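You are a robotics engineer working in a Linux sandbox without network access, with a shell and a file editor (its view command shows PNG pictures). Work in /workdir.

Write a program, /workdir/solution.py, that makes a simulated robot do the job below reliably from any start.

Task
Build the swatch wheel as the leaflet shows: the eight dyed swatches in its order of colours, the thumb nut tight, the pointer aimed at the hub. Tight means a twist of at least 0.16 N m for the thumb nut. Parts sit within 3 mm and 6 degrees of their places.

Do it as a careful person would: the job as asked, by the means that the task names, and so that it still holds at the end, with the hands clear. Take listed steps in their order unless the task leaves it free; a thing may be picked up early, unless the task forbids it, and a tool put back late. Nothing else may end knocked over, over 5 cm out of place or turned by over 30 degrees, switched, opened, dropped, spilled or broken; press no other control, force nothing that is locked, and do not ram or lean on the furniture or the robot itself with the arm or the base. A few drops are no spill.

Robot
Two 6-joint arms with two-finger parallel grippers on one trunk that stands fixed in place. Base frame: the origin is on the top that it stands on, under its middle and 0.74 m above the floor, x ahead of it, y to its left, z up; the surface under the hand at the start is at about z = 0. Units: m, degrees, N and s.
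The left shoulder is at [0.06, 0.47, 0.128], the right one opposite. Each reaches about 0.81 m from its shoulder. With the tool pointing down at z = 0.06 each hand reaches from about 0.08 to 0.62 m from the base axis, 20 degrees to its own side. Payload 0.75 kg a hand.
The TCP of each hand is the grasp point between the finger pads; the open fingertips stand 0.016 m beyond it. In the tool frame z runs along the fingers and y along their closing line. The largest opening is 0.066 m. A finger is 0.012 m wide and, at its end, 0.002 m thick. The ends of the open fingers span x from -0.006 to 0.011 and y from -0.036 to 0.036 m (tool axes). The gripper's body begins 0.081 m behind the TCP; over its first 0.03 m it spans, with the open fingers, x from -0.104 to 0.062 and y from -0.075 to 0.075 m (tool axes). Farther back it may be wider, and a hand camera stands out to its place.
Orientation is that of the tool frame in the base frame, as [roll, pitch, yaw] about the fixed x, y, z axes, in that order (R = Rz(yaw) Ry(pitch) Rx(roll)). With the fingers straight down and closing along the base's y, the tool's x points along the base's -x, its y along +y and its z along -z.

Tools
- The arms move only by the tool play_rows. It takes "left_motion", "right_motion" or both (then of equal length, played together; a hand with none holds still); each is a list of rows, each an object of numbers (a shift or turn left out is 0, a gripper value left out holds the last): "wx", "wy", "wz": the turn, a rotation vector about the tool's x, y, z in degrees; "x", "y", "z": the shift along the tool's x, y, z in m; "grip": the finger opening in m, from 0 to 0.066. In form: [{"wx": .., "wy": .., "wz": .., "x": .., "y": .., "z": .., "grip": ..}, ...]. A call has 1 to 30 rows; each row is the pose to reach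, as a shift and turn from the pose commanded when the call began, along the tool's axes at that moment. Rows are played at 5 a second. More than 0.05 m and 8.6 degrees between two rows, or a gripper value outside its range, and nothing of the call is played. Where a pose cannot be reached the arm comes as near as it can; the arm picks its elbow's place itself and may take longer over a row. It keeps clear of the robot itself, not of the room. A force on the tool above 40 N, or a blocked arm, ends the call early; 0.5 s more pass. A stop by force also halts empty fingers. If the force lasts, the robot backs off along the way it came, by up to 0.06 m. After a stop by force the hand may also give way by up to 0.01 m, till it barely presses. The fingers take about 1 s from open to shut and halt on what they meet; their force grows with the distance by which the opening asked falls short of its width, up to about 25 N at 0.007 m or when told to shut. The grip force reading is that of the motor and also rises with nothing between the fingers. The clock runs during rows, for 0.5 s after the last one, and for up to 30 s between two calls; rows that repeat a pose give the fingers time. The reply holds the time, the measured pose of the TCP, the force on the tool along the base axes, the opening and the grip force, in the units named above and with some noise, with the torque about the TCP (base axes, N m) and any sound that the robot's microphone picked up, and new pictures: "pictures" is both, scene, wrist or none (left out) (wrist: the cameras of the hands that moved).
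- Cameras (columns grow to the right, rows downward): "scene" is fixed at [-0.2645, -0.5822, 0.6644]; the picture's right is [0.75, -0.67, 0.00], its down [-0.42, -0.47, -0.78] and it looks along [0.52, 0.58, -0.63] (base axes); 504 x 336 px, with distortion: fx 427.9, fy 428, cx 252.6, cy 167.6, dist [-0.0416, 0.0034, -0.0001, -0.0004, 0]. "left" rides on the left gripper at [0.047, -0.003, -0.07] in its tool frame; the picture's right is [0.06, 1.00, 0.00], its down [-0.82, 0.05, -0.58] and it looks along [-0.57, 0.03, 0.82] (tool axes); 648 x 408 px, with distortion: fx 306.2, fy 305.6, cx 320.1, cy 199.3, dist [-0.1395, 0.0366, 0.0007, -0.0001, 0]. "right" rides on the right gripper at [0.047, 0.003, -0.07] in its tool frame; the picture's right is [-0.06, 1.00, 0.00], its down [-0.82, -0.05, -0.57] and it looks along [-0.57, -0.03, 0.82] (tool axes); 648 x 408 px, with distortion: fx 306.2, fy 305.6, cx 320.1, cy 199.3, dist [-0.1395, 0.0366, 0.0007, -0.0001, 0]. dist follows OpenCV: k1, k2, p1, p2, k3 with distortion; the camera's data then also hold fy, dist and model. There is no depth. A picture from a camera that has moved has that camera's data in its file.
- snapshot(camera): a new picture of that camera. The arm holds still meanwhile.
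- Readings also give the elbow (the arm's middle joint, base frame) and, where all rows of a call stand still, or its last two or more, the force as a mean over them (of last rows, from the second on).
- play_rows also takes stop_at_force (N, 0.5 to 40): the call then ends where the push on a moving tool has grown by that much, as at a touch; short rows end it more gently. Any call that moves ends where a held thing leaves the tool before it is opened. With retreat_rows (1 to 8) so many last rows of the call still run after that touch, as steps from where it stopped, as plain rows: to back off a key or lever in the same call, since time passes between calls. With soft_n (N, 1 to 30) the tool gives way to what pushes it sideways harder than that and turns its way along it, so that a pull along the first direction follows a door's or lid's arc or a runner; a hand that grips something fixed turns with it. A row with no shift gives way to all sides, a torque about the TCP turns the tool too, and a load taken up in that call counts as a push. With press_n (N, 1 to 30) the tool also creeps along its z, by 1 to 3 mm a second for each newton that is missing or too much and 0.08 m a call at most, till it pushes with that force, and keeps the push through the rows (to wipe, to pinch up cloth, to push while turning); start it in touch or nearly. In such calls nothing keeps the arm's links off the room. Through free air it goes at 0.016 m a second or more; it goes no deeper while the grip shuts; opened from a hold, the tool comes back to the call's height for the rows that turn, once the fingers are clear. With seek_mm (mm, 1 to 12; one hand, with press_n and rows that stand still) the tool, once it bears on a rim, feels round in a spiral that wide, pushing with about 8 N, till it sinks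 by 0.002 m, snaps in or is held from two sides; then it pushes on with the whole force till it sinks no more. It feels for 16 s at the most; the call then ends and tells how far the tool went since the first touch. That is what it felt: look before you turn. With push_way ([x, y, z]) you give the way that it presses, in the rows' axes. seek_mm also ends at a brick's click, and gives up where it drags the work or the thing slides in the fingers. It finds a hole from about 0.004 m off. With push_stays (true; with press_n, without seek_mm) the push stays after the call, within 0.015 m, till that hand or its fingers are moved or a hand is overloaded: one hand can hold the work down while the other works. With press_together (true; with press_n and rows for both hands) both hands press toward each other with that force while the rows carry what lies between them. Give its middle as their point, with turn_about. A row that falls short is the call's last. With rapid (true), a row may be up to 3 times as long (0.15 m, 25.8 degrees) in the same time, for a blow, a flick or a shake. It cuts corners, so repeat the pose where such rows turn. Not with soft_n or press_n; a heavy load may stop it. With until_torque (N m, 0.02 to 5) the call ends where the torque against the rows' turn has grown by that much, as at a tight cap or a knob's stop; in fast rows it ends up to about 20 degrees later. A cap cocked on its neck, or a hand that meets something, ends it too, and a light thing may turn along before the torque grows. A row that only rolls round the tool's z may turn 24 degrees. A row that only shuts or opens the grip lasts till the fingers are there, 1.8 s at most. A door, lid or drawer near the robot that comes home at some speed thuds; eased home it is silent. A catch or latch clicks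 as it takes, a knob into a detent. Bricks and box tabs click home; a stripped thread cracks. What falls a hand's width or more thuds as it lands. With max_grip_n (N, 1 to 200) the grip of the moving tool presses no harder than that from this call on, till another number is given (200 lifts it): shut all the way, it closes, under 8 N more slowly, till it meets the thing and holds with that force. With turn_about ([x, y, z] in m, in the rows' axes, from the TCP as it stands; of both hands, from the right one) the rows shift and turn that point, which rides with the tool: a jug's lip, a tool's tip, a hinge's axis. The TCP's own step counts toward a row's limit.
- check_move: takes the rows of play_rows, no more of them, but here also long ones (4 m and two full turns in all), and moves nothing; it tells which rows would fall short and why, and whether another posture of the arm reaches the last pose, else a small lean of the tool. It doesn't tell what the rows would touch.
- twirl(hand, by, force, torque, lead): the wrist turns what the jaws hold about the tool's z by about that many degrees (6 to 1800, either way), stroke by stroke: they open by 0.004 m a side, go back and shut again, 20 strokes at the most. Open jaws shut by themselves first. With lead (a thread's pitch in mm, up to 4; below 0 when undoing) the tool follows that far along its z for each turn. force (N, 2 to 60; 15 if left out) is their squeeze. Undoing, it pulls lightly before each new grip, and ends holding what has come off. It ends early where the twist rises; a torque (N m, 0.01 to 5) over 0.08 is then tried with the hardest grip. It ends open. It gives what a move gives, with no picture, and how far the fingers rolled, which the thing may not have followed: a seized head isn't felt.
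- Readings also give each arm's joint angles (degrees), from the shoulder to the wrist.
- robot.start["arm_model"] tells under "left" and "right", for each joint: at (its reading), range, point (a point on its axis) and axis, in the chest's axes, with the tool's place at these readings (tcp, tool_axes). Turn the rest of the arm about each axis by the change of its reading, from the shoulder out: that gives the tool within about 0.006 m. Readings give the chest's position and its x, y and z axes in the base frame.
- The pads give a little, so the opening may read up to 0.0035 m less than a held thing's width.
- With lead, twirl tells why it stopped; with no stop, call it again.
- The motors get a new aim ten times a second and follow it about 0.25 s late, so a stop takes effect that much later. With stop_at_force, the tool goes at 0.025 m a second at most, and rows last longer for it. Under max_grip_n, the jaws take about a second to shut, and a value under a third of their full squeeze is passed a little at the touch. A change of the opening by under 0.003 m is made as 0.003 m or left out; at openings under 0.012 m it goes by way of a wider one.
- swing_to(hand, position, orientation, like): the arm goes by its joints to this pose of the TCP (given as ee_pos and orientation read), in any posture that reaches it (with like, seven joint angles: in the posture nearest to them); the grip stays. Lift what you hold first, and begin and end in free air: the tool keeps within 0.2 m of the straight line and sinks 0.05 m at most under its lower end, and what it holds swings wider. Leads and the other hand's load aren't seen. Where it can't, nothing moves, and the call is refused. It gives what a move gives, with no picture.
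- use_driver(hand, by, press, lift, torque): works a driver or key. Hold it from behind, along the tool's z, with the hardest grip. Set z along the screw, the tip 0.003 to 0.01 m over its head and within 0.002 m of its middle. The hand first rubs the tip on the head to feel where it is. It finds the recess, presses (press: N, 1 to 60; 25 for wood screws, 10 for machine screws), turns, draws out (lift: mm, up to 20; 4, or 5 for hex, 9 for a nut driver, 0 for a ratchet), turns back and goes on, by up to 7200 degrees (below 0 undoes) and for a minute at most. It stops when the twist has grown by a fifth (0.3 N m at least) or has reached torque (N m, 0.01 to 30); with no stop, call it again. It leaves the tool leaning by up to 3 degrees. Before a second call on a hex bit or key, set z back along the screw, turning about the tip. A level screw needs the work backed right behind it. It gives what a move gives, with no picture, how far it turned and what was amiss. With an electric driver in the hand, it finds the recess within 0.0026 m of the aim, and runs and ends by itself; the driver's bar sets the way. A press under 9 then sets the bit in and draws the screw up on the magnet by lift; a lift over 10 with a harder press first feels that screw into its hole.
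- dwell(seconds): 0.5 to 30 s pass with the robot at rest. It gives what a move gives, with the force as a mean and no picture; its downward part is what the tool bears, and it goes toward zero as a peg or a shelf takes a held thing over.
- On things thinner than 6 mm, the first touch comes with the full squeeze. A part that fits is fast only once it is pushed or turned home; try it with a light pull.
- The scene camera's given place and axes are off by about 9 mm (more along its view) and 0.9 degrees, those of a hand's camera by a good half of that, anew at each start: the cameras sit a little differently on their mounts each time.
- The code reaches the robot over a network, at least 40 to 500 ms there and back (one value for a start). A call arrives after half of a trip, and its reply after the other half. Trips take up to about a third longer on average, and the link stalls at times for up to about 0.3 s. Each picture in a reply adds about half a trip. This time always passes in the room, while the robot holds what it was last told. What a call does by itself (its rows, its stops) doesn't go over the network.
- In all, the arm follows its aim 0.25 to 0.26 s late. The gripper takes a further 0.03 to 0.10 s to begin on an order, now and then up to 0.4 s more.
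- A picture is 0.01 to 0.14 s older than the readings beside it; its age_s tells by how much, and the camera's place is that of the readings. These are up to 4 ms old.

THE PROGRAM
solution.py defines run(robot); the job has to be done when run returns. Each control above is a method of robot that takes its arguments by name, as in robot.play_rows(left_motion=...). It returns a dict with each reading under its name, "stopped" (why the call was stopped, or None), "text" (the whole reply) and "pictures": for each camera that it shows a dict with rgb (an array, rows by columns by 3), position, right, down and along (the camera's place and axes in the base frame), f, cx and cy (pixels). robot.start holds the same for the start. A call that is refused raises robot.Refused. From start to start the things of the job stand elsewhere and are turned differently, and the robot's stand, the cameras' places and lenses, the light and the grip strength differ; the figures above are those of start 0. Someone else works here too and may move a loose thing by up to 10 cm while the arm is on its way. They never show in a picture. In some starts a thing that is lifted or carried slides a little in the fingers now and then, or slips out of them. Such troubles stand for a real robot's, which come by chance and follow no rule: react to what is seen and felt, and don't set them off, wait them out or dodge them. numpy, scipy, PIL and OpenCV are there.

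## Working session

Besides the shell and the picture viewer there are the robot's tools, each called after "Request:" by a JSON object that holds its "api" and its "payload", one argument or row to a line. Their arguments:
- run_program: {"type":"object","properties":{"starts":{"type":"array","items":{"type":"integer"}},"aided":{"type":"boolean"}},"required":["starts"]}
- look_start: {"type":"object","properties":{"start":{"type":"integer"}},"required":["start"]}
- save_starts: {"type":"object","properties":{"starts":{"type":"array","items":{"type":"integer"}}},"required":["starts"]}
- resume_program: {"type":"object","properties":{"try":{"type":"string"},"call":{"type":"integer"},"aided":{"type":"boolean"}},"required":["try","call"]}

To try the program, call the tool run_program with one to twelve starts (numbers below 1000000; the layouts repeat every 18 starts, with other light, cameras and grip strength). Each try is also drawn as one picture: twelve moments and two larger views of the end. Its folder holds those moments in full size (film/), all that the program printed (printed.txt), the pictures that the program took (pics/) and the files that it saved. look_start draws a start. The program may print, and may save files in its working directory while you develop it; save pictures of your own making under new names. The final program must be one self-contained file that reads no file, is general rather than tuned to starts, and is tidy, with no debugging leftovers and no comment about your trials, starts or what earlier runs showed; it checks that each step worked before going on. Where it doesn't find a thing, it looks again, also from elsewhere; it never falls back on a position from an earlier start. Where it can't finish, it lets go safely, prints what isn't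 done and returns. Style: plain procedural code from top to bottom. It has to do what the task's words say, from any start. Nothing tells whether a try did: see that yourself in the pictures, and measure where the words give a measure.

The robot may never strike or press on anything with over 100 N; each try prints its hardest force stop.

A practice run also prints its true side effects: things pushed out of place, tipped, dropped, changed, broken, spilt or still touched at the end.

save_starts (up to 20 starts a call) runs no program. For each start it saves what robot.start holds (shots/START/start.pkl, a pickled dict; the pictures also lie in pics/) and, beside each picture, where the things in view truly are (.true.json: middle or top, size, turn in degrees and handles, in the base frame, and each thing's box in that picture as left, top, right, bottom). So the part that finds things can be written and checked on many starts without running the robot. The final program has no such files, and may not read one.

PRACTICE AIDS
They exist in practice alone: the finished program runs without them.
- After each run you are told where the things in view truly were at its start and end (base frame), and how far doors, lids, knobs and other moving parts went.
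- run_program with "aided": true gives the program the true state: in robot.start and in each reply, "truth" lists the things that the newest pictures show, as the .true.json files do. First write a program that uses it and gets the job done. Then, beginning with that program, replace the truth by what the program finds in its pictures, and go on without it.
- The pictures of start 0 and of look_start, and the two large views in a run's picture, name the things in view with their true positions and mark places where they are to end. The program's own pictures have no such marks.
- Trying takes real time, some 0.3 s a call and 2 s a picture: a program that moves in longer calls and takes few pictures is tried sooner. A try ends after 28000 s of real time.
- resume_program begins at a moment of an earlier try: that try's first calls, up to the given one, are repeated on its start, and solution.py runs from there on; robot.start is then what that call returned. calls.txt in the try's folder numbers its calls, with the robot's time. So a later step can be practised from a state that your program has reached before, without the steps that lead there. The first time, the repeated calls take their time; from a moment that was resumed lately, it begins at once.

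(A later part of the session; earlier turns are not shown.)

```bash
cd /workdir; cat src/a_geo.py src/b_shapes.py src/c_edge.py
```

```text
import cv2
import numpy as np
from scipy.optimize import least_squares
from scipy.spatial import ConvexHull
from scipy.spatial.transform import Rotation

# ---------------------------------------------------------------- poses (4 x 4, metres, radians)

DEG = np.pi / 180
UP = np.array([0.0, 0.0, 1.0])


def pose(place=(0, 0, 0), axes=None):
    T = np.eye(4)
    T[:3, 3] = place
    if axes is not None:
        T[:3, :3] = axes
    return T


def turn(vector):
    return cv2.Rodrigues(np.asarray(vector, float))[0]


def turn_of(axes):
    return Rotation.from_matrix(axes[:3, :3]).as_rotvec()


def flat(x, y, z, yaw=0.0):
    return pose((x, y, z), turn((0, 0, yaw)))


def inv(T):
    return pose(-T[:3, :3].T @ T[:3, 3], T[:3, :3].T)


def carry(T, points):
    return np.asarray(points) @ T[:3, :3].T + T[:3, 3]


def nudge(T, step):
    """Shifts a pose by step[:3] and turns it about its own origin by step[3:], in outer axes."""
    return pose(T[:3, 3] + step[:3], turn(step[3:]) @ T[:3, :3])


def offset(T, origin):
    """The step that nudges origin to T."""
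    return np.r_[T[:3, 3] - origin[:3, 3], turn_of(T[:3, :3] @ origin[:3, :3].T)]


def yaw_of(T):
    return np.arctan2(T[1, 0], T[0, 0])


def tilt_of(T):
    return np.arccos(np.clip(T[2, 2], -1, 1))


def wrap(angle, period=2 * np.pi):
    return (angle + period / 2) % period - period / 2


def norm(v):
    return np.linalg.norm(v, axis=-1)


def unit(v):
    return v / (norm(v)[..., None] + 1e-12)


def heading(angle):
    return np.stack([np.cos(angle), np.sin(angle), np.zeros_like(angle)], -1)


# ---------------------------------------------------------------- the kit

TABLE, BOARD = 0.0, 0.009
POCKET_RADIUS, SOCKET_RADIUS, AXLE_TOP = 0.063, 0.118, 0.097
# Pockets counter-clockwise from the pointer, as the leaflet shows from above, in the order of its steps 4 and 5.
POCKET = {'green': 5, 'yellow': 6, 'orange': 7, 'red': 0, 'pink': 1, 'purple': 2, 'blue': 3, 'teal': 4}
# Height of each part's underside over that of the stand, once it is in its place.
SEAT = {'collar': 0.016, 'wheel': 0.036, 'swatch': 0.043, 'cover': 0.061, 'spacer': 0.079, 'nut': 0.089,
        'pointer': 0.008}
PARTS = ['stand', 'collar', 'wheel', *POCKET, 'cover', 'spacer', 'nut', 'pointer']


def kind_of(name):
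    return 'swatch' if name in POCKET else name


def circle(radius, corners=48, phase=0.0):
    return heading(phase + np.arange(corners) * 2 * np.pi / corners)[:, :2] * radius


def box(x0, x1, half):
    return np.array([(x0, -half), (x1, -half), (x1, half), (x0, half)])


def wedge(inner, outer, margin):
    """An eighth of a disc with a flat inner end, its sides set in by the margin."""
    corner = inner * np.tan(np.pi / 8) - margin / np.cos(np.pi / 8)
    end = np.pi / 8 - np.arcsin(margin / outer)
    return np.r_[[(inner, -corner)], heading(np.linspace(-end, end, 9))[:, :2] * outer, [(inner, corner)]]


def edge(a, b, left, right, faces, smooth=False, step=0.003):
    """Rows of (point, tangent, normals and numbers of the faces left and right, seen only as a contour)."""
    a, b = np.asarray(a, float), np.asarray(b, float)
    count = max(1, round(float(norm(b - a)) / step))
    points = a + (b - a) * ((np.arange(count) + 0.5) / count)[:, None]
    return np.c_[points, np.tile(np.r_[unit(b - a), left, right, faces, smooth], (count, 1))]


def prism(outline, z0, z1, top, side, step=0.003):
    """The edges of an upright prism; a face numbered -1 is not sought."""
    ahead = np.roll(outline, -1, 0)
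    out = np.cross(np.c_[unit(ahead - outline), np.zeros(len(outline))], UP)
    smooth = (out * np.roll(out, 1, 0)).sum(1) > 0.95
    sides = np.where(side < 0, side, side + 10 * np.cumsum(~smooth))
    rows = []
    for i, (a, b) in enumerate(zip(outline, ahead)):
        rows.append(edge((*a, z1), (*b, z1), UP, out[i], (top, sides[i]), step=step))
        if side >= 0:
            rows.append(edge((*a, z0), (*a, z1), out[i - 1], out[i], (sides[i - 1], sides[i]), smooth[i], step))
            rows.append(edge((*b, z0), (*a, z0), -UP, out[i], (9, sides[i]), step=step))
    return np.vstack(rows)


def recess(outline, z, top, step=0.003):
    return prism(outline[::-1], z, z, top, -1, step)


def hull(points):
    return np.unique(ConvexHull(points).equations.round(7), axis=0)


def shape_of(edges, blocks):
    """A shape: its edges, and upright blocks (outline, bottom, top) that fill it."""
    corners = [np.array([(*p, z) for p in outline for z in (z0, z1)]) for outline, z0, z1 in blocks]
    every, edges = np.vstack(corners), np.vstack(edges)
    rough = edges[np.unique((edges[:, :3] / 0.004).round(), axis=0, return_index=True)[1], :3]
    return {'edges': edges, 'rough': np.r_[rough, every], 'solids': [hull(c) for c in corners], 'corners': every,
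            'radius': norm(every[:, :2]).max(), 'height': every[:, 2].max()}


def ring(radius, height, bore):
    return shape_of([prism(circle(radius), 0, height, 0, 1), recess(circle(bore, 24), height, 0)],
                    [(circle(radius, 24), 0, height)])


def kit():
    socket = box(0.1022, 0.1339, 0.0159)
    axle = prism(circle(0.005, 32), 0.026, 0.081, -1, 4)
    pockets = [wedge(0.0349, 0.0909, 0.001) @ turn((0, 0, k * np.pi / 4))[:2, :2] for k in range(8)]
    swatch = wedge(0.0359, 0.0897, 0.0023) - (POCKET_RADIUS, 0)
    post = box(-0.007, 0.007, 0.007)
    blade = np.array([(7, -7), (7, 7), (-12, 7), (-35, 0.4), (-35, -0.4), (-12, -7)]) * 0.001
    return {
        'stand': shape_of(
            [prism(circle(0.070, 96), 0, 0.0118, 7, 1), prism(circle(0.066, 96), 0, 0.0159, 0, -1),
             prism(socket, 0, 0.0256, 2, 3), recess(box(0.1095, 0.1265, 0.0085), 0.0256, 2), axle[axle[:, 14] > 0],
             edge((0.072, -0.0159, 0.0117), (0.102, -0.0159, 0.0117), UP, (0, -1, 0), (6, 3)),
             edge((0.102, 0.0159, 0.0117), (0.072, 0.0159, 0.0117), UP, (0, 1, 0), (6, 3))],
            [(circle(0.070), 0, 0.0118), (circle(0.066, 24), 0, 0.0159), (socket, 0, 0.0256),
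             (box(0, 0.1339, 0.0159), 0, 0.0117), (circle(0.005, 8), 0, AXLE_TOP)]),
        'collar': ring(0.020, 0.0197, 0.0053),
        'wheel': shape_of(
            [prism(circle(0.0978, 96), 0, 0.0131, 0, 1), prism(circle(0.0158), 0.0068, 0.025, 2, 3),
             recess(circle(0.0055, 24), 0.025, 2), recess(circle(0.0337, 8, np.pi / 8), 0.0118, 0, 0.005),
             *[recess(pocket, 0.0118, 0, 0.005) for pocket in pockets]],
            [(circle(0.098), 0, 0.0118), (circle(0.0158, 16), 0, 0.025)]),
        'swatch': shape_of([prism(swatch, 0.0016, 0.0172, 0, 1)], [(swatch, 0, 0.0172)]),
        'cover': shape_of(
            [prism(circle(0.0429, 72), 0, 0.0047, 0, 1), prism(circle(0.0177), 0.0047, 0.0173, 2, 3),
             recess(circle(0.0054, 24), 0.0173, 2)],
            [(circle(0.0429, 24), 0, 0.0047), (circle(0.0177, 24), 0, 0.0173)]),
        'spacer': ring(0.01105, 0.0096, 0.00645),
        'nut': shape_of([prism(circle(0.0157), 0.0045, 0.0165, 0, 1), recess(circle(0.00525, 24), 0.0163, 0)],
                        [(circle(0.0157, 24), 0.0045, 0.0165), (circle(0.008, 12), 0, 0.0045)]),
        'pointer': shape_of(
            [prism(post, 0, 0.065, -1, 1, 0.002), prism(blade, 0.065, 0.0665, 0, -1, 0.002),
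             *[edge((*b, 0.065), (*a, 0.065), -UP, UP * 0, (2, -1), step=0.002) for a, b in zip(blade[1:], np.roll(blade, -1, 0)[1:])]],
            [(post, 0, 0.065), (blade, 0.065, 0.0665)]),
    }


def finger(side):
    """The finger on one side of the tool, with its inner face at y = 0."""
    tip = np.array([(-1.05, 0, 15.65), (8.93, 0, 15.65), (8.93, 1.62, 15.65), (-1.05, 1.62, 15.65)])
    root = np.array([(-12.05, 3.02, -15), (15.04, 3.02, -15), (15.04, 15.11, -15), (-12.05, 15.11, -15)])
    bulge = np.array([(x, y, z) for x in (-15, 30) for y in (4, 40) for z in (-42, -70)])
    tip, root, bulge = (part[::side] * (0.001, 0.001 * side, 0.001) for part in (tip, root, bulge))
    out = [unit(np.cross(tip[(i + 1) % 4] - tip[i], tip[i] - root[i])) for i in range(4)]
    edges = [edge(tip[i], tip[(i + 1) % 4], UP, out[i], (0, 0), True, 0.001) for i in range(4)]
    edges += [edge(root[i], tip[i], out[i - 1], out[i], (0, 0), True, 0.002) for i in range(4)]
    return {'edges': np.vstack(edges), 'solids': [hull(np.r_[tip, tip + 2.7 * (root - tip)]), hull(bulge)]}


SHAPE = kit()
FINGER = {side: finger(side) for side in (1, -1)}


# ---------------------------------------------------------------- fitting shapes to pictures

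def project(view, points):
    """Pixels of points that are given in the camera's axes."""
    k1, k2, p1, p2, k3 = view['dist']
    z = np.maximum(points[..., 2], 1e-3)
    x, y = points[..., 0] / z, points[..., 1] / z
    r2 = np.minimum(x * x + y * y, 3.0)
    k = 1 + r2 * (k1 + r2 * (k2 + r2 * k3))
    return np.stack([(x * k + 2 * p1 * x * y + p2 * (r2 + 2 * x * x)) * view['f'] + view['cx'],
                     (y * k + 2 * p2 * x * y + p1 * (r2 + 2 * y * y)) * view['fy'] + view['cy']], -1)


def rays(view, pixels):
    """Directions in the base frame in which pixels look."""
    lens = np.array([[view['f'], 0, view['cx']], [0, view['fy'], view['cy']], [0, 0, 1]])
    xy = cv2.undistortPoints(np.asarray(pixels, float).reshape(-1, 1, 2), lens, view['dist'])[:, 0]
    return np.c_[xy, np.ones(len(xy))] @ view['camera'][:3, :3].T


def on_level(view, pixels, z):
    way, eye = rays(view, pixels), view['camera'][:3, 3]
    return eye + way * ((z - eye[2]) / np.minimum(way[:, 2], -1e-3))[:, None]


def inside(view, pixels, margin=3):
    rows, columns = view['rgb'].shape[:2]
    return ((pixels > margin) & (pixels < (columns - 1 - margin, rows - 1 - margin))).all(-1)


def sample(image, pixels):
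    grid = np.asarray(pixels, np.float32)
    out = cv2.remap(image, grid.reshape(len(grid), -1, 2), None, cv2.INTER_LINEAR,
                    borderMode=cv2.BORDER_REPLICATE)
    return out.reshape(grid.shape[:-1] + image.shape[2:])


def hidden(points, eye, planes, grow):
    """Which points have a convex solid, grown by that much, between them and the eye."""
    depth = points @ planes[:, :3].T + planes[:, 3] - grow
    rate = (eye - points) @ planes[:, :3].T
    t = -depth / np.where(np.abs(rate) < 1e-12, 1e-12, rate)
    enter = np.where(rate < 0, t, 0).max(1)
    leave = np.where(rate >= 0, t, 1).min(1)
    return np.maximum(enter, 0) < np.minimum(leave, 1)


def in_sight(view, points, others):
    """Which points (base frame) lie in the picture and behind neither a finger nor one of the others."""
    local = carry(inv(view['camera']), points)
    seen = (local[:, 2] > 0.02) & inside(view, project(view, local), view.get('margin', 3))
    for shape, T, grow in view['blinds'] + [(shape, T, 0.001) for shape, T in others]:
        back = inv(T)
        eye, near = carry(back, view['camera'][:3, 3]), carry(back, points)
        for planes in shape['solids']:
            seen[seen] = ~hidden(near[seen], eye, planes, grow)
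    return seen


def visible_edges(view, shape, T, others):
    """Rows of (point, tangent, way into the face that is seen, number of that face, row in the shape)."""
    rows = shape['edges']
    eye = carry(inv(T), view['camera'][:3, 3])
    point, tangent, left, right = rows[:, 0:3], rows[:, 3:6], rows[:, 6:9], rows[:, 9:12]
    sight = unit(eye - point)
    on_left, on_right = (sight * left).sum(1), (sight * right).sum(1)
    smooth = rows[:, 14] > 0
    take_left = np.where(smooth, on_left > 0, on_left > 0.04)
    use = np.where(smooth, on_left * on_right < 0, take_left | (on_right > 0.04))
    use &= np.abs((sight * tangent).sum(1)) < 0.95
    for planes in shape['solids']:
        use[use] = ~hidden(point[use], eye, planes, -0.0003)
    use[use] = in_sight(view, carry(T, point[use]), others)
    inward = np.where(take_left[:, None], np.cross(left, tangent), np.cross(tangent, right))
    face = np.where(take_left, rows[:, 12], rows[:, 13])
    return np.c_[point, tangent, inward, face, np.arange(len(rows))][use & (face >= 0)]


def edge_pixels(view, edges, T):
    """Where the edges fall in the picture, and their normals there, pointing away from the face."""
    M = inv(view['camera']) @ T
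    at = project(view, carry(M, edges[:, :3]))
    along = unit(project(view, carry(M, edges[:, :3] + 1e-4 * edges[:, 3:6])) - at)
    normal = along[:, ::-1] * (1, -1)
    into = project(view, carry(M, edges[:, :3] + 1e-4 * edges[:, 6:9])) - at
    return at, normal * np.where((normal * into).sum(1) > 0, -1, 1)[:, None]


def match_edges(view, edges, T, reach):
    """Seeks each edge within reach pixels, where the colour of its face ends. Gives pixel, normal, contrast."""
    at, normal = edge_pixels(view, edges, T)
    steps = np.arange(-reach - 3, reach + 3.01, 0.5)
    line = at[:, None] + steps[:, None] * normal[:, None]
    side = (normal[:, ::-1] * (1, -1))[:, None]
    colour = (sample(view['soft'], line + side) + sample(view['soft'], line) + sample(view['soft'], line - side)) / 3
    within = sample(view['soft'], at - normal * min(2 + reach / 3, 5))
    own = np.zeros_like(within)
    for face in np.unique(edges[:, 9]):
        own[edges[:, 9] == face] = np.median(within[edges[:, 9] == face], 0)
    own += (within - own) * min(2 / reach, 0.7)
    change = colour[:, 4:] - colour[:, :-4]
    strength = norm(change)
    leaving = norm(colour[:, 8:] - own[:, None]) - norm(colour[:, :-8] - own[:, None]) > 0
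    middle, before, after = strength[:, 2:-2], strength[:, 1:-3], strength[:, 3:-1]
    steps = steps[4:-4]
    score = np.sqrt(middle) * (leaving & (middle >= before) & (middle >= after)) * np.exp(-(steps / reach) ** 2)
    best, row = score.argmax(1), np.arange(len(at))
    a, b, c = before[row, best], middle[row, best], after[row, best]
    shift = steps[best] + 0.5 * np.clip(0.5 * (a - c) / np.minimum(a - 2 * b + c, -1e-6), -0.5, 0.5)
    return at + shift[:, None] * normal, normal, np.where(score[row, best] > 0, b, 0)


def edge_errors(view, points, T, pixels, normal):
    """Distances in pixels from the points to their edges, and how these change with a nudge of T."""
    back = inv(view['camera'])
    world = carry(T, points)
    local = carry(back, world)
    at = project(view, local)
    slope = np.stack([((project(view, local + 1e-5 * axis) - at) * normal).sum(1) / 1e-5
                      for axis in back[:3, :3].T], 1)
    return ((at - pixels) * normal).sum(1), np.c_[slope, np.cross(world - T[:3, 3], slope)]


def fit(views, shape, guess, doubt, others=(), reaches=(10, 7, 5, 3, 2)):
    """Moves a shape from a guess, known to within doubt (a sigma for each part of a nudge), onto its edges.

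    Gives its pose, the share of its edges in sight that were found, their count, and what they tell of the pose.
    """
    T, prior = guess, np.diag(np.asarray(doubt, float) ** -2)
    for reach in reaches:
        sights = [(view, visible_edges(view, shape, T, others)) for view in views]
        matches = [(view, edges[:, :3], *match_edges(view, edges, T, reach)) for view, edges in sights if len(edges) > 11]
        if not matches:
            return {'pose': T, 'share': 0.0, 'count': 0, 'weight': np.zeros((6, 6))}
        contrast = np.concatenate([match[4] for match in matches])
        # Shadow blurs the edges on which a thing stands.
        trust = np.clip((contrast - 4) / 20, 0, 1) * np.concatenate([np.where(m[1][:, 2] < 1e-4, 0.4, 1) for m in matches])
        for _ in range(3):
            errors = [edge_errors(view, points, T, pixels, normal) for view, points, pixels, normal, _ in matches]
            error, slope = map(np.concatenate, zip(*errors))
            weighed = slope.T * trust / (1 + (4 * error / reach) ** 2) * (2 / reach) ** 2
            T = nudge(T, -np.linalg.solve(weighed @ slope + prior, weighed @ error + prior @ offset(T, guess)))
    found = (np.abs(error) < 1.2) * np.clip((contrast - 4) / 8, 0, 1)
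    return {'pose': T, 'share': found.mean(), 'count': len(found), 'weight': weighed @ slope}
```

```bash
cd /workdir; cat src/d_arm.py src/e_room.py
```

```text
# ---------------------------------------------------------------- the arms

HANDS = ('left', 'right')
OPEN = 0.066
UPPER_ARM, FOREARM, HAND = np.array([0.06, 0.0, 0.3]), 0.3, 0.2
JOINT_LOW = np.array([-100, -95, 24, -100, 15, -170]) * DEG
JOINT_HIGH = np.array([100, 66, 165, 100, 122, 170]) * DEG
# How far a joint stays behind its aim through friction, and how far it sags under the arm's weight.
FRICTION = np.array([0.2, 0.48, 0.48, 0.15, 0.16, 0.25]) * DEG
SAG_SHOULDER, SAG_ELBOW = 2.15 * DEG, 0.56 * DEG


def read_pose(reply, hand):
    axes = Rotation.from_euler('xyz', reply[hand + '_orientation'], degrees=True).as_matrix()
    return pose(reply[hand + '_ee_pos'], axes)


def linkage(arm, q):
    """The tool's pose at these joint angles, and a point and the axis of each joint."""
    waist = turn((0, 0, q[0]))
    elbow = arm['shoulder'] + waist @ turn((0, q[1], 0)) @ UPPER_ARM
    fore = waist @ turn((0, q[1] + q[2], 0))
    wrist = elbow + FOREARM * fore[:, 2]
    rolled = fore @ turn((0, 0, q[3]))
    axes = rolled @ turn((0, q[4], 0)) @ turn((0, 0, q[5]))
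    return (pose(wrist + HAND * axes[:, 2], axes),
            np.array([arm['shoulder'], arm['shoulder'], elbow, wrist, wrist, wrist]),
            np.array([UP, waist[:, 1], waist[:, 1], fore[:, 2], rolled[:, 1], axes[:, 2]]))


def jacobian(arm, q, point):
    _, points, axes = linkage(arm, q)
    return np.c_[np.cross(axes, point - points), axes].T


def joints_of(arm, T):
    """Joint angles, elbow up, for a pose as the motors read it; beyond the arm's reach the elbow is straight."""
    wrist = T[:3, 3] - HAND * T[:3, 2] - arm['shoulder']
    upper, span = norm(UPPER_ARM), norm(wrist)
    waist = np.arctan2(wrist[1], wrist[0])
    rise = np.arctan2(norm(wrist[:2]), wrist[2]) - np.arccos(
        np.clip((upper ** 2 + span ** 2 - FOREARM ** 2) / (2 * upper * span), -1, 1))
    fore = rise + np.arccos(np.clip((span ** 2 - upper ** 2 - FOREARM ** 2) / (2 * upper * FOREARM), -1, 1))
    M = (turn((0, 0, waist)) @ turn((0, fore, 0))).T @ T[:3, :3]
    shoulder = rise - np.arctan2(UPPER_ARM[0], UPPER_ARM[2])
    return np.array([waist, shoulder, fore - shoulder, np.arctan2(M[1, 2], M[0, 2]),
                     np.arccos(np.clip(M[2, 2], -1, 1)), np.arctan2(M[2, 1], -M[2, 0])])


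def footing(arm):
    """Carries poses of the arm as drawn to where its foot truly stands."""
    return nudge(pose(arm['shoulder']), arm['error'][6:12]) @ pose(-arm['shoulder'])


def true_pose(arm, q):
    return footing(arm) @ linkage(arm, q + arm['error'][:6])[0]


def joints_for(arm, T):
    """What the joints read when the tool is truly at T."""
    return joints_of(arm, inv(footing(arm)) @ T) - arm['error'][:6]


def slack(q):
    """How far the joints are from their nearest end; below 0 where they cannot be."""
    return min((q - JOINT_LOW).min(), (JOINT_HIGH - q).min())


def tool(arm):
    return true_pose(arm, arm['q'])


def sag(arm, q):
    reach = norm((linkage(arm, q)[1][3] - arm['shoulder'])[:2])
    return np.array([0, SAG_SHOULDER * reach, SAG_ELBOW, 0, 0, 0])


def take_in(job, reply):
    job['reply'] = reply
    for hand in HANDS:
        arm = job[hand]
        arm['q'], arm['gap'] = joints_of(arm, read_pose(reply, hand)), reply[hand + '_finger_gap']
        if arm['holds']:
            job['at'][arm['holds'][0]] = tool(arm) @ arm['holds'][1]
    return reply


def play(job, arm, aims, grip=None, **options):
    """Plays joint aims as rows; tells whether all were played."""
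    for first in range(0, len(aims), 30):
        rows, back = [], inv(linkage(arm, arm['aim'])[0])
        for aim in aims[first:first + 30]:
            step = back @ linkage(arm, aim)[0]
            rows.append(dict(zip(('x', 'y', 'z', 'wx', 'wy', 'wz'), map(float, np.r_[step[:3, 3], turn_of(step) / DEG]))))
            if grip is not None:
                rows[-1]['grip'] = float(np.clip(grip, 0, OPEN))
        reply = take_in(job, job['robot'].play_rows(**{arm['hand'] + '_motion': rows}, **options))
        if reply['stopped'] or 'out of reach' in reply['text']:
            for each in (job[hand] for hand in HANDS):
                each['aim'], each['aim known'] = each['q'] - sag(each, each['q']), False
            return False
        arm['aim'] = aim
    return True


def follow(job, arm, path, speed=0.04, grip=None, **options):
    """Leads the joints through a path of angles, at most speed metres a row, aiming ahead of sag and friction."""
    aims, aim, q = [], arm['aim'], arm['q']
    for goal in path:
        way = np.sign(goal - q) * (np.abs(goal - q) > 0.02 * DEG)
        end = goal - sag(arm, goal) + way * FRICTION
        start = q - sag(arm, q) + way * FRICTION
        for count in range(1, 200):
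            rows = [start + (end - start) * (i + 1) / count for i in range(count)]
            poses = [linkage(arm, row)[0] for row in [aim] + rows]
            steps = np.array([offset(a, b) for a, b in zip(poses[1:], poses)])
            if (norm(steps[:, :3]).max() < 0.048 and norm(steps[:, 3:]).max() < 8.4 * DEG
                    and norm(true_pose(arm, goal)[:3, 3] - true_pose(arm, q)[:3, 3]) <= speed * count):
                break
        aims, aim, q = aims + rows, end, goal
    return play(job, arm, aims + [aim], grip, **options)


def slide(job, arm, goal, speed=0.02, grip=None, **options):
    """Takes the tool along a straight line."""
    start = tool(arm)
    step = offset(goal, start)
    count = int(np.ceil(max(norm(step[:3]) / speed, norm(step[3:]) / (7 * DEG)) + 1e-6))
    path = [joints_for(arm, nudge(start, step * (i + 1) / count)) for i in range(count)]
    return follow(job, arm, path, 0.045, grip, **options)


def trim(job, arm, goal, point=(0, 0, 0), across=0.0005, height=0.001, tilt=1.0 * DEG):
    """Brings a point of the tool to where it is with the tool at goal.

    The joints stick and jump, so as few as will do are moved, and one that stays stuck is led further ahead.
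    """
    want, ahead = goal @ pose(point), np.zeros(6)
    scale = np.array([across, across, height, tilt, tilt, 0.7 * DEG])
    for attempt in range(9):
        now = tool(arm) @ pose(point)
        error = offset(want, now) / scale
        if np.abs(error).max() < 1 + 0.1 * attempt:
            break
        J = jacobian(arm, arm['q'], now[:3, 3]) / scale[:, None]
        for free in ([3, 4, 5], [1, 3, 4, 5], [0, 1, 3, 4, 5], [0, 1, 2, 3, 4, 5]):
            step = np.zeros(6)
            step[free] = np.linalg.lstsq(J[:, free], error, rcond=None)[0]
            if np.abs(J @ step - error).max() < 0.8:
                break
        step[np.abs(J * step).max(0) < 0.5] = 0
        before, way = arm['q'], np.sign(step)
        follow(job, arm, [before + step + way * ahead])
        ahead = ((arm['q'] - before) * way < 0.35 * np.abs(step)) * (ahead + 0.3 * FRICTION + 0.05 * DEG)
    note('    trim', attempt, mm(offset(tool(arm) @ pose(point), want)))  #dev


def set_grip(job, arm, opening):
    play(job, arm, [arm['aim']] * 2, opening)


def roll_to(job, arm, angle, step, **options):
    """Turns the last joint alone, by at most step a row; gives the torque against it (N m) at the end."""
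    by = angle - arm['q'][5]
    count = 1 + int(abs(by) / step)
    play(job, arm, [arm['aim'] + np.eye(6)[5] * by * min(row / count, 1) for row in range(1, count + 2)], **options)
    return -np.sign(by) * np.dot(job['reply'][arm['hand'] + '_ft_torque'], tool(arm)[:3, 2])


def swing(job, arm, q):
    """Takes the arm to joint angles by the robot's own way, after which its aim is known exactly."""
    aim = q - sag(arm, q)
    T = linkage(arm, aim)[0]
    mirror = np.array([-1, 1, 1, -1, 1, -1]) if arm['hand'] == 'left' else 1
    take_in(job, job['robot'].swing_to(
        hand=arm['hand'], position=T[:3, 3].tolist(), like=np.insert(aim * mirror / DEG, 2, 0).tolist(),
        orientation=Rotation.from_matrix(T[:3, :3]).as_euler('xyz', degrees=True).tolist()))
    arm['aim'], arm['aim known'] = aim, True


def camera_pose(picture):
    axes = np.c_[picture['right'], picture['down'], picture['along']]
    return pose(picture['position'], Rotation.from_matrix(axes).as_matrix())


def aim_view(arm, view):
    """Sets a view's camera and the fingers that block it from what is known of the arm."""
    view['tool'] = true_pose(arm, view['q'])
    view['camera'] = view['tool'] @ nudge(arm['mount'], arm['error'][12:])
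    view['blinds'] = [(FINGER[side], view['tool'] @ pose((0, side * view['gap'] / 2, 0)), 0.0012) for side in FINGER]
    return view


def look(job, arm):
    return view_of(arm, job['robot'].snapshot(camera=arm['hand'])['pictures'][arm['hand']])


def view_of(arm, picture):
    arm['q'] = joints_of(arm, camera_pose(picture) @ inv(arm['mount']))
    view = dict(picture, hand=arm['hand'], q=arm['q'], gap=arm['gap'], seen={})
    view['dist'] = np.asarray(view['dist'], float)
    view['soft'] = cv2.GaussianBlur(view['rgb'].astype(np.float32), (0, 0), 0.7)
    return aim_view(arm, view)


def begin(robot):
    start = robot.start
    job = {'robot': robot, 'at': {}, 'placed': [], 'last seen': {}, 'tried': [], 'level': set(), 'board': flat(0.31, 0.04, 0)}
    for hand in HANDS:
        job[hand] = {'hand': hand, 'error': np.zeros(18), 'holds': None, 'aim known': False,
                     'shoulder': np.add(start['chest position'], start['arm_model'][hand]['point'][1]),
                     'mount': inv(read_pose(start, hand)) @ camera_pose(start['pictures'][hand])}
    take_in(job, start)
    return job


# ---------------------------------------------------------------- room to move

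MAST = np.array([(*p, z) for z in np.arange(0, 0.3, 0.02) for p in circle(np.interp(z, (0.04, 0.06, 0.12), (0.05, 0.036, 0.022)), 12)])
FOOT = np.array([(*p, z) for z in (0.01, 0.04, 0.07) for p in circle(0.115, 90) if p[0] > -0.02])
BOARD_HALF = np.array([0.15, 0.43])
FINGERTIP = 0.0157
HIGH = 0.19
SIGHT = unit(np.array([0.0, -0.22, 1.0]))


def cuboid(xs, ys, zs):
    return np.array([(x, y, z) for x in xs for y in ys for z in zs])


BODY = [cuboid((-0.104, 0.062), (-0.075, 0.075), (-0.081, -0.13)),
        cuboid((0.025, 0.07), (-0.025, 0.025), (-0.06, -0.1)), cuboid((-0.04, 0.04), (-0.04, 0.04), (-0.13, -0.24))]
JAW = np.r_[cuboid((-0.006, 0.011), (0, 0.002), (FINGERTIP,)), cuboid((-0.035, 0.03), (0, 0.042), (-0.081,))]
BODY_PLANES, JAW_PLANES = [hull(block) for block in BODY], hull(JAW)


def downward(azimuth, lean=0.0):
    """Tool axes with the fingers down and the camera's side toward the azimuth, leant about the closing line."""
    return turn((0, 0, azimuth)) @ np.diag([1.0, -1.0, -1.0]) @ turn((0, lean, 0))


def bearing(arm, point):
    return np.arctan2(*(point[:2] - arm['shoulder'][:2])[::-1])


def on_board(job, points):
    """How far points lie inside the board's outline."""
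    return (BOARD_HALF - np.abs(carry(inv(job['board']), points)[..., :2])).min(-1)


def ground(job, points):
    return np.where(on_board(job, points) > -0.002, BOARD, TABLE)


def free_room(job, points):
    """How far points keep from the camera's mast and from the leaflet, which leans back behind the board."""
    x, y, z = carry(inv(job['board']), points).T
    leaflet = np.maximum(BOARD_HALF[0] + 0.02 + 0.5 * z - x, np.abs(y - 0.02) - 0.25)
    return min(np.maximum(leaflet, z - 0.3).min(), norm(points[:, :2]).min() - 0.022)


def obstacles(job, *but):
    """Points on the robot's mast and feet, and on the edges of all parts but those named."""
    points = [carry(T, SHAPE[kind_of(name)]['rough']) for name, T in job['at'].items() if name not in but]
    return np.vstack(points + [MAST] + [FOOT + job[hand]['shoulder'] * (1, 1, 0) for hand in HANDS])


def clearance(job, T, opening, points):
    """The room left round the hand; the body's counts less, since it needs more."""
    local = carry(inv(T), points[norm(points - T[:3, 3]) < 0.25])
    jaw = np.c_[local[:, 0], np.abs(local[:, 1]) - opening / 2, local[:, 2]]
    body = carry(T, np.vstack(BODY))
    room = [free_room(job, body), body[:, 2].min() - BOARD]
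    room += [(local @ planes[:, :3].T + planes[:, 3]).max(1).min(initial=1) for planes in BODY_PLANES]
    return min(min(room) - 0.006, (jaw @ JAW_PLANES[:, :3].T + JAW_PLANES[:, 3]).max(1).min(initial=1))


def raised(arm, q, height):
    """Joint angles with the tool at least that high, turned up and drawn in where the arm would fall short."""
    T = true_pose(arm, q)
    if T[2, 3] >= height:
        return q
    out = heading(bearing(arm, T[:3, 3]))
    for back in np.arange(0, 0.1, 0.005):
        step = np.r_[(height - T[2, 3]) * UP - 0.5 * back * out, 5 * back * np.cross(out, UP)]
        lifted = joints_for(arm, nudge(T, step))
        if slack(lifted) > 0:
            break
    return np.clip(lifted, JOINT_LOW, JOINT_HIGH)


def route(arm, q, height, rolling):
    """Joint angles that lead up to a height and across to above q, the wrist rolling over that stretch of the way."""
    first, last = raised(arm, arm['q'], height), raised(arm, q, height)
    path = []
    for done in np.linspace(0, 1, 3 + int(np.abs(last - first).max() / 0.14)):
        path.append(raised(arm, first + (last - first) * np.r_[[done] * 5, np.interp(done, rolling, (0, 1))], height))
    return path


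def room_along(job, arm, path):
    name, held = arm['holds'] or (None, None)
    points, room = obstacles(job, name), 1.0
    for T in (true_pose(arm, q) for q in path):
        room = min(room, clearance(job, T, arm['gap'], points))
        if name:
            corners = carry(T @ held, SHAPE[kind_of(name)]['corners'])
            middle = corners.mean(0)
            aside = norm((points - middle)[:, :2]) - norm((corners - middle)[:, :2]).max()
            room = min(room, np.maximum(aside, corners[:, 2].min() - points[:, 2]).min())
    return room


def travel(job, arm, q, grip=None):
    """Takes the tool up, across and down to where the joints have these angles; a part is carried low."""
    if not arm['aim known']:
        swing(job, arm, raised(arm, np.clip(arm['q'], JOINT_LOW, JOINT_HIGH), tool(arm)[2, 3] + 0.02))
    best, room = None, -1
    for height in (0.09, 0.11, 0.13, 0.15, 0.17) * bool(arm['holds']) + (HIGH, HIGH + 0.04):
        for rolling in ((0, 1), (0.5, 1), (0, 0.5), (0.35, 0.65)):
            path = route(arm, q, height, rolling)
            gain = min(room_along(job, arm, path), 0.02) - room
            if gain > 0.002:
                best, room = path, room + gain
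            if room >= 0.018:
                return follow(job, arm, best + [q], 0.04, grip)
    note('  tight travel', room)  #dev
    return follow(job, arm, best + [q], 0.04, grip)


def park(job, arm):
    """Folds the arm up over its own end of the table."""
    place = arm['shoulder'] * (1, 1.04, 0) + (0.27, 0, 0.27)
    q = joints_for(arm, pose(place, downward(np.pi, -20 * DEG)))
    if np.abs(q - arm['q']).max() > 3 * DEG:
        travel(job, arm, q)


def make_way(job, arm):
    park(job, job['left' if arm['hand'] == 'right' else 'right'])


def viewpoint(job, arm, target, roll, distance):
    """Joint angles from which the hand's camera sees a point, with the wrist rolled about that far; or None."""
    way = bearing(arm, target)
    points = obstacles(job)
    for extra in (0, -0.3, 0.3, -0.6, 0.6):
        for lean in np.array([0, 10, 20, -10, 30, 40, 50]) * DEG:
            axes = turn(lean * np.cross(heading(way), UP)) @ downward(way + np.pi + roll + extra)
            T = pose(target - axes @ carry(arm['mount'], distance * SIGHT), axes)
            q = joints_for(arm, T)
            if slack(q) > 2 * DEG and T[2, 3] > 0.06 and clearance(job, T, OPEN, points) > 0.02:
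                return q
    return None


def look_at(job, arm, target, roll, distance):
    q = viewpoint(job, arm, np.asarray(target, float), roll, distance)
    if q is None:
        return None
    make_way(job, arm)
    travel(job, arm, q, grip=OPEN)
    return look(job, arm)
```

```bash
cd /workdir; cat src/f_cal.py src/g_find.py src/h_survey.py
```

```text
# ---------------------------------------------------------------- calibration

# How far off the joints' readings, the arm's foot and the camera's seat on the hand may be.
ARM_DOUBT = np.r_[np.array([0.4, 0.4, 0.4, 1.5, 1.5, 1.5]) * DEG, [0.003] * 3, [0.35 * DEG] * 3,
                  [0.005] * 3, [0.3 * DEG] * 3]
SIGHTING_DOUBT = np.array([0.0002] * 3 + [0.15 * DEG] * 3)


def find_mount(arm, views):
    """Finds how the camera sits on the hand from where the dark fingers stand in its pictures."""
    views = [dict(view, camera=arm['mount'], blinds=[]) for view in views]
    fingers = [(view, FINGER[side], pose((0, side * view['gap'] / 2, 0))) for view in views for side in FINGER]
    shifts = cuboid(*[np.arange(-13.5, 14, 1.5) * 0.001] * 3)
    score = 0
    for view, shape, T in fingers:
        edges = visible_edges(view, shape, T, [])[::2]
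        normal, light = edge_pixels(view, edges, T)[1], view['soft'].max(2)
        at = project(view, carry(inv(arm['mount']), carry(T, edges[:, :3]) - shifts[:, None]))
        score += np.clip(sample(light, at + 4 * normal) - sample(light, at - 4 * normal), -40, 40).sum(1)
    step = np.r_[shifts[score.argmax()], 0, 0, 0]
    for reach in (10, 8, 6, 4, 3, 2, 2):
        weight = np.diag(ARM_DOUBT[12:] ** -2)
        pull = weight @ step
        for view, shape, T in fingers:
            view['camera'] = nudge(arm['mount'], step)
            edges = visible_edges(view, shape, T, [])
            pixels, normal, contrast = match_edges(view, edges, T, reach)
            error, slope = edge_errors(view, edges[:, :3], T, pixels, normal)
            slope = -slope @ lever(view['camera'], T)
            weighed = slope.T * np.minimum(contrast / 25, 1) / (1 + (4 * error / reach) ** 2)
            weight, pull = weight + weighed @ slope, pull + weighed @ error
        step = step - np.linalg.solve(weight, pull)
    arm['error'][12:], arm['mount found'] = step, (step, weight)


def lever(origin, T):
    """Turns a nudge of origin into the nudge of a pose T that rides with it."""
    A = np.eye(6)
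    A[:3, 3:] = np.cross(np.eye(3), T[:3, 3] - origin[:3, 3]).T
    return A


def record(view, name, found):
    """Keeps a fitted part with its view, in the camera's axes."""
    B = np.kron(np.eye(2), view['camera'][:3, :3])
    spread = np.linalg.inv(B.T @ found['weight'] @ B + np.eye(6)) * 2 + np.diag(SIGHTING_DOUBT ** 2)
    view['seen'][name] = (inv(view['camera']) @ found['pose'], np.linalg.inv(spread))


def adjust(job, views):
    """Solves for the errors of both arms and the poses of the parts that agree best with all sightings."""
    names = sorted({name for view in views for name in view['seen']})
    arms = {hand: 18 * i + np.arange(18) for i, hand in enumerate(HANDS)}
    parts = {name: 36 + 6 * i + np.arange(6) for i, name in enumerate(names)}
    for loose in (1e4, 300, 30, 10, 10):
        terms = []
        for hand in HANDS:
            error, (mount, weight) = job[hand]['error'], job[hand]['mount found']
            terms.append((arms[hand][:12], np.eye(12), np.diag(ARM_DOUBT[:12] ** -2), error[:12]))
            terms.append((arms[hand][12:], np.eye(6), weight, error[12:] - mount))
        for name in names:
            T = job['at'][name]
            error = np.r_[T[2, 3] - BOARD, np.cross(UP, T[:3, 2])[:2]]
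            weight = np.diag(np.array([0.0002, 0.1 * DEG, 0.1 * DEG]) ** -2) * (name == 'stand' or name in job['level'])
            terms.append((parts[name], np.eye(6)[2:5], weight, error))
            terms.append((parts[name], np.eye(6), np.eye(6), np.zeros(6)))
        for view in views:
            arm = job[view['hand']]
            camera = aim_view(arm, view)['camera']
            moved = [aim_view(dict(arm, error=arm['error'] + step), dict(view))['camera'] for step in np.eye(18) * 1e-5]
            slope = np.array([offset(other, camera) for other in moved]).T / 1e-5
            B = np.kron(np.eye(2), camera[:3, :3])
            for name, (local, weight) in view['seen'].items():
                T, weight = camera @ local, B @ weight @ B.T
                spin = yaw_of(inv(T) @ job['at'][name])
                error = offset(T @ flat(0, 0, 0, spin * (abs(spin) > 15 * DEG)), job['at'][name])
                terms.append((np.r_[arms[view['hand']], parts[name]], np.c_[lever(camera, T) @ slope, -np.eye(6)],
                              weight / (1 + error @ weight @ error / (6 * loose)), error))
        H, g = np.zeros((36 + 6 * len(names),) * 2), np.zeros(36 + 6 * len(names))
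        for where, slope, weight, error in terms:
            H[np.ix_(where, where)] += slope.T @ weight @ slope
            g[where] += slope.T @ weight @ error
        step = -np.linalg.solve(H, g)
        for hand in HANDS:
            job[hand]['error'] += step[arms[hand]]
        for name in names:
            job['at'][name] = nudge(job['at'][name], step[parts[name]])
    for view in views:
        aim_view(job[view['hand']], view)


# ---------------------------------------------------------------- finding the parts

# Ranges of hue (degrees), saturation and brightness, each taken against the grey of the board.
COLOUR = {'stand': (-180, 180, 0, 0.2, -2, -0.18), 'spacer': (-180, 180, 0, 0.25, -2, -0.28),
          'collar': (-180, 180, 0, 0.2, 0.18, 2), 'board': (-180, 180, 0, 0.1, -0.2, 0.2),
          'cover': (-14, 4, 0.25, 0.65, -2, -0.15), 'wheel': (-3, 16, 0.2, 0.55, -0.3, 2),
          'nut': (12, 36, 0.22, 2, -2, 2), 'pointer': (2, 36, 0.47, 2, -2, 2),
          'green': (50, 100, 0.3, 2, -2, 2), 'yellow': (17, 40, 0.3, 2, -0.4, 2), 'orange': (-4, 14, 0.45, 2, -0.5, 2),
          'red': (-40, -14, 0.5, 2, -2, 2), 'pink': (-80, -45, 0.22, 2, -2, 2), 'purple': (-135, -88, 0.3, 2, -2, 2),
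          'blue': (-195, -150, 0.3, 2, -2, 2), 'teal': (125, 162, 0.35, 2, -2, 2)}
# A point of each shape where its colour shows, and the turn that brings the shape back onto itself.
MARK = {'stand': (0, 0, 0.016), 'collar': (0.012, 0, 0.02), 'wheel': (0.05, 0, 0.007), 'swatch': (0, 0, 0.017),
        'cover': (0.012, 0, 0.017), 'spacer': (0.007, 0, 0.009), 'nut': (0.01, 0, 0.016), 'pointer': (-0.015, 0, 0.066)}
PERIOD = {'stand': 360, 'wheel': 45, 'swatch': 360, 'pointer': 360}
BEAK_DOWN = np.arctan2(0.065, 0.028)
LEAFLET = {'solids': [hull(np.r_[cuboid((0.165, 0.5), (-0.26, 0.3), (0,)), cuboid((0.305, 0.5), (-0.26, 0.3), (0.28,))])]}
SLAB = {'solids': [hull(cuboid((-0.148, 0.148), (-0.428, 0.428), (0, BOARD - 0.004)))]}
NEAR = np.array([0.003] * 3 + [3 * DEG] * 3)
LEVEL = np.array([0.004, 0.004, 0.0004, 0.3 * DEG, 0.3 * DEG, 8 * DEG])
LOOSE = np.array([0.006] * 3 + [12 * DEG] * 3)


def pixels_of(view, points):
    return project(view, carry(inv(view['camera']), points))


def others_than(job, *names):
    return [(SLAB, job['board'])] + [(SHAPE[kind_of(name)], T) for name, T in job['at'].items() if name not in names]


def study(job, view):
    """Adds to a view which pixels the fingers leave free, its colours, and its edges in eight directions."""
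    if 'free' in view:
        return
    rows, columns = view['rgb'].shape[:2]
    grid = np.stack(np.meshgrid(np.arange(1.5, columns, 4), np.arange(1.5, rows, 4)), -1)
    free = in_sight(view, view['camera'][:3, 3] + 0.2 * rays(view, grid), []).reshape(grid.shape[:2])
    view['free'] = cv2.resize(cv2.erode(free.astype(np.uint8), np.ones((3, 3))), (columns, rows)).astype(bool)
    arm = job[view['hand']]
    spots = carry(job['board'], cuboid(np.arange(-0.09, 0.1, 0.01), np.arange(-0.37, 0.38, 0.01), (BOARD,)))
    spots = spots[in_sight(view, spots, others_than(job)) & (norm(spots - view['camera'][:3, 3]) < 0.5)]
    if len(spots) > 60 or 'grey' not in arm:
        colours = sample(view['soft'], pixels_of(view, spots)[:, None])[:, 0]
        tinge = np.ptp(colours, axis=1) / colours.mean(1)
        arm['grey'] = np.percentile(colours[tinge <= np.percentile(tinge, 60)], 60, axis=0)
    red, green, blue = np.log((view['soft'] + 15) / (arm['grey'] + 15)).astype(np.float32).transpose(2, 0, 1)
    warm, leafy = (red - blue) / 2 ** 0.5, (2 * green - red - blue) / 6 ** 0.5
    view['tint'] = np.array([np.arctan2(leafy, warm) / DEG, np.hypot(warm, leafy), (red + green + blue) / 3], np.float16)
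    smooth = cv2.GaussianBlur(view['soft'], (0, 0), 1.0)
    across, down = cv2.Sobel(smooth, -1, 1, 0) / 8, cv2.Sobel(smooth, -1, 0, 1) / 8
    slopes = np.array([norm(across * np.cos(a) + down * np.sin(a)) for a in np.arange(8) * np.pi / 8], np.float32)
    slopes = np.maximum(slopes - np.roll(slopes, 4, 0), 0) * view['free']
    slopes = [cv2.GaussianBlur(cv2.dilate(s / (s + 4), np.ones((3, 3))), (0, 0), 1.0) for s in slopes]
    view['slopes'] = np.array([255 * s + 0.5 for s in slopes], np.uint8)


def coloured(view, name):
    hue, saturation, light = view['tint'].astype(np.float32)
    h0, h1, s0, s1, l0, l1 = COLOUR[name]
    return view['free'] & ((hue - h0) % 360 <= h1 - h0) & (saturation >= s0) & (saturation < s1) & (light > l0) & (light < l1)


def find_board(job, views):
    """Lays the board's outline where it has most grey within it and most wood round it."""
    cell = 0.0025
    field = np.stack(np.meshgrid(np.arange(0, 0.7, cell), np.arange(-0.7, 0.7, cell), [BOARD], indexing='ij'), -1)[:, :, 0]
    votes = np.zeros(field.shape[:2])
    for view in views:
        study(job, view)
        local = carry(inv(view['camera']), field)
        pixels = project(view, local)
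        vote = sample(coloured(view, 'board').astype(np.float32) - coloured(view, 'wheel'), pixels)
        votes += vote * (inside(view, pixels) & (local[..., 2] > 0.05) & (norm(local) < 0.55))
    span = np.stack(np.meshgrid(np.arange(-100, 101), np.arange(-200, 201), [0], indexing='ij'), -1)[:, :, 0] * cell
    best = -np.inf
    for yaw in np.arange(-10, 10.1, 0.5) * DEG:
        depth = on_board({'board': flat(0, 0, 0, yaw)}, span)
        score = cv2.filter2D(np.clip(votes, -1, 1), -1, np.sign(depth) * (depth > -0.02), borderType=cv2.BORDER_CONSTANT)
        if score.max() > best:
            best, job['board'] = score.max(), flat(*field.reshape(-1, 3)[score.argmax(), :2], 0, yaw)


def faces_of(kind):
    """A pose for each face on which a shape may rest on a level top at z = 0."""
    turns = [(0, 0, 0)] + [(np.pi / 2, 0, 0), (-np.pi / 2, 0, 0), (0, np.pi / 2, 0), (0, -BEAK_DOWN, 0)] * (kind == 'pointer')
    return [pose(-(SHAPE[kind]['corners'] @ turn(vector)[2]).min() * UP, turn(vector)) for vector in turns]


def resting_ways(kind):
    yaws = np.arange(0, PERIOD.get(kind, 1), 5 if kind == 'wheel' else 10) * DEG
    return [flat(0, 0, 0, yaw) @ face for face in faces_of(kind) for yaw in yaws]


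def resting_face(name, T):
    return min(faces_of(kind_of(name)), key=lambda face: tilt_of(T @ inv(face)))


def levelled(job, name, T):
    """The pose flat on the board or the table that is next to T, or None."""
    corners, face = SHAPE[kind_of(name)]['corners'], resting_face(name, T)
    middle = carry(T, corners.mean(0))
    level = flat(0, 0, ground(job, middle), yaw_of(T @ inv(face))) @ face
    shift = middle - carry(level, corners.mean(0))
    return flat(*shift[:2], 0) @ level if abs(shift[2]) < 0.008 else None


def best_place(view, shape, places, way):
    """The one among the places where the edges of a shape, turned that way, show best; with a score."""
    middle = pose(np.median(places, 0)) @ way
    edges = visible_edges(dict(view, blinds=[], margin=-300), shape, middle, [])
    if len(edges) < 12:
        return 0.0, middle
    edges = edges[::1 + len(edges) // 90]
    normal = edge_pixels(view, edges, middle)[1]
    direction = np.round(np.arctan2(normal[:, 1], normal[:, 0]) / (np.pi / 8)).astype(int) % 8
    pixels = pixels_of(view, places[:, None] + carry(way, edges[:, :3])).round().astype(int)
    x, y = np.clip(pixels, 0, np.array(view['free'].shape[::-1]) - 1).transpose(2, 0, 1)
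    score = view['slopes'][direction, y, x].sum(1) / 255 / (view['free'][y, x].sum(1) + 0.3 * len(edges))
    return score.max(), pose(places[score.argmax()]) @ way


def seek(job, view, name, heights=None):
    """Looks for a part anywhere in a view; gives the best fit, or None."""
    study(job, view)
    kind, eye = kind_of(name), view['camera'][:3, 3]
    shape, others = SHAPE[kind], others_than(job, name)
    mask = coloured(view, name)
    if kind == 'stand':
        mask = cv2.GaussianBlur(mask + 0.6 * ~view['free'], (0, 0), 25) > 0.75
    _, labels, boxes, _ = cv2.connectedComponentsWithStats(mask.astype(np.uint8))
    guesses, patches = [], 0
    for label in 1 + np.argsort(-boxes[1:, 4])[:25]:
        stride = 1 + np.searchsorted((150, 2500, 20000), boxes[label, 4])
        pixels = np.argwhere(labels[::stride, ::stride] == label)[:, ::-1] * stride
        if len(pixels) < 8 or patches == 4:
            break
        spots = on_level(view, pixels, max(heights) + 0.005 if heights else BOARD)
        near = (norm(spots - eye) < 0.5) & (on_board(job, spots) > (-0.03 if kind in ('stand', 'wheel') else -0.2))
        near[near] = in_sight(view, spots[near], others + [(LEAFLET, job['board'])])
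        if near.sum() < max(8, 0.1 * len(pixels)):
            continue
        patches += 1
        for way in resting_ways(kind):
            mark = carry(way, MARK[kind])
            for height in heights or (BOARD, TABLE):
                places = on_level(view, pixels[near], height + mark[2]) - mark
                inward = on_board(job, carry(way, (0, 0, 0.03)) + places)
                places = places if heights else places[inward > -0.02 if height == BOARD else inward < 0.01]
                if len(places):
                    guesses.append(best_place(view, shape, places, way))
    guesses.sort(key=lambda guess: -guess[0])
    fits = [fit([view], shape, T, LOOSE if heights else LEVEL, others, (6, 4, 3, 2)) for score, T in guesses[:6] if score > 0.15]
    if fits and max(map(merit, fits)) < 0.7 and kind != 'pointer':
        fits += [fit([view], shape, T, LOOSE, others, (8, 6, 5, 4, 3, 2, 2)) for _, T in guesses[:3]]
    return max(fits, key=merit, default=None)


def merit(found):
    return found['share'] * found['count'] / (found['count'] + 20)


def close_to(views, T):
    return [view for view in views if norm(T[:3, 3] - view['camera'][:3, 3]) < 0.45]


def refit(job, views, name, T, doubt=NEAR, reaches=(10, 7, 5, 3, 2)):
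    """Fits a part in views, starting from about where it is."""
    return fit(close_to(views, T), SHAPE[kind_of(name)], T, doubt, others_than(job, name), reaches)


def locate(job, views, name, T, doubt=NEAR):
    """Fits a loose part, as lying flat unless it clearly doesn't."""
    found = refit(job, views, name, T, doubt)
    level = levelled(job, name, found['pose'])
    if level is None:
        return found
    lying = refit(job, views, name, level, LEVEL, (6, 4, 3, 2))
    depth = on_board(job, carry(lying['pose'], SHAPE[kind_of(name)]['corners'].mean(0)))
    return lying if lying['share'] > found['share'] - (0.15 if abs(depth) > 0.015 else 0.03) else found


def find(job, views, name, heights=None):
    """Looks for a part in views and keeps the pose that most of them bear out; tells whether there is one."""
    best = 12
    for view in views:
        found = seek(job, view, name, heights)
        if found is None or found['share'] < 0.55:
            continue
        T = locate(job, views, name, found['pose'], LOOSE)['pose']
        fits = [refit(job, [other], name, T, NEAR / 3, (4, 3, 2)) for other in views]
        support = sum((each['share'] - 0.5) * min(each['count'], 100) for each in fits)
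        if support > best:
            best, job['at'][name] = support, T
        if best > 70:
            break
    return best > 12


# ---------------------------------------------------------------- the first look round

# For each hand: the wrist's roll and the distance of its looks at the stand; a spot, a roll and a distance for the rest.
STAND_LOOKS = {'left': [(100, 0.26), (-110, 0.26), (155, 0.24)], 'right': [(80, 0.28), (-80, 0.28)]}
FIELD_LOOKS = {'left': [((0.3, 0.42), 20, 0.34), ((0.28, 0.36), -120, 0.3), ((0.18, 0.17), -60, 0.32),
                        ((0.44, 0.1), 40, 0.3), ((0.22, 0.04), -30, 0.32)],
               'right': [((0.22, -0.13), 30, 0.32), ((0.44, -0.14), -40, 0.32), ((0.22, -0.34), -120, 0.32),
                         ((0.44, -0.36), 110, 0.32), ((0.34, -0.24), 155, 0.3), ((0.45, -0.38), -10, 0.3)]}


class Trouble(Exception):
    """A step that cannot be done."""


def sight_stand(job, view):
    """Seeks the stand in a view of an arm whose errors are not yet known."""
    found = seek(job, view, 'stand', heights=(BOARD - 0.018, BOARD, BOARD + 0.018))
    if found is None or found['share'] < 0.55 or found['count'] < 120:
        return False
    record(view, 'stand', found)
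    if found['weight'][5, 5] > job.get('stand turn', 0):
        job['at']['stand'], job['stand turn'] = found['pose'], found['weight'][5, 5]
    return True


def tour(job, arm):
    """Takes an arm round the stand and its half of the field; gives the pictures."""
    views = []
    for shift in (0, 0.12, -0.12, 0.24, -0.24):
        middle = job['at'].get('stand', job['board'])[:3, 3] + (0, shift, 0.02)
        view = look_at(job, arm, middle, 0, 0.3)
        if view is None:
            continue
        if 'mount found' not in arm:
            arm['finger views'] = []
            for opening in (0.036, 0.014):
                set_grip(job, arm, opening)
                arm['finger views'].append(look(job, arm))
            find_mount(arm, [view] + arm['finger views'])
        views.append(aim_view(arm, view))
        if sight_stand(job, view):
            break
    else:
        raise Trouble('the stand is not in sight')
    for roll, distance in STAND_LOOKS[arm['hand']]:
        view = look_at(job, arm, job['at']['stand'][:3, 3] + 0.02 * UP, roll * DEG, distance)
        if view is not None:
            sight_stand(job, view)
            views.append(view)
    views += [look_at(job, arm, (*spot, 0.02), roll * DEG, distance) for spot, roll, distance in FIELD_LOOKS[arm['hand']]]
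    return [view for view in views if view is not None]


def calibrate(job, views):
    """Finds the arms' errors, the board and the parts from the pictures of both tours."""
    for hand in HANDS:
        find_mount(job[hand], job[hand].pop('finger views') + [view for view in views if view['hand'] == hand])
    adjust(job, views)
    find_board(job, views)
    for names in (PARTS[2:-3], [], PARTS[1:]):
        for name in names:
            if name not in job['at']:
                find(job, sorted(views, key=lambda view: (view['hand'] == 'left') == (name in POCKET or name == 'pointer')), name)
        for view in views:
            view['seen'] = {}
            for name, T in job['at'].items():
                found = refit(job, [view], name, T, NEAR / 2, (7, 4, 3, 2))
                if found['share'] > 0.55 and found['count'] > 30 and name != 'pointer':
                    record(view, name, found)
        job['level'] = {name for name, T in job['at'].items() if tilt_of(T) < 3 * DEG and abs(T[2, 3] - BOARD) < 0.003}
        adjust(job, views)
    find_board(job, views)
    for name, T in job['at'].items():
        job['at'][name] = locate(job, views, name, T)['pose']


def survey(job):
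    for hand in HANDS:
        swing(job, job[hand], raised(job[hand], np.clip(job[hand]['q'], JOINT_LOW, JOINT_HIGH), 0.24))
    calibrate(job, [view for hand in HANDS for view in tour(job, job[hand])])
    job['last seen'] = {name: job['board'][:3, 3] for name in PARTS if name not in job['at']}
```

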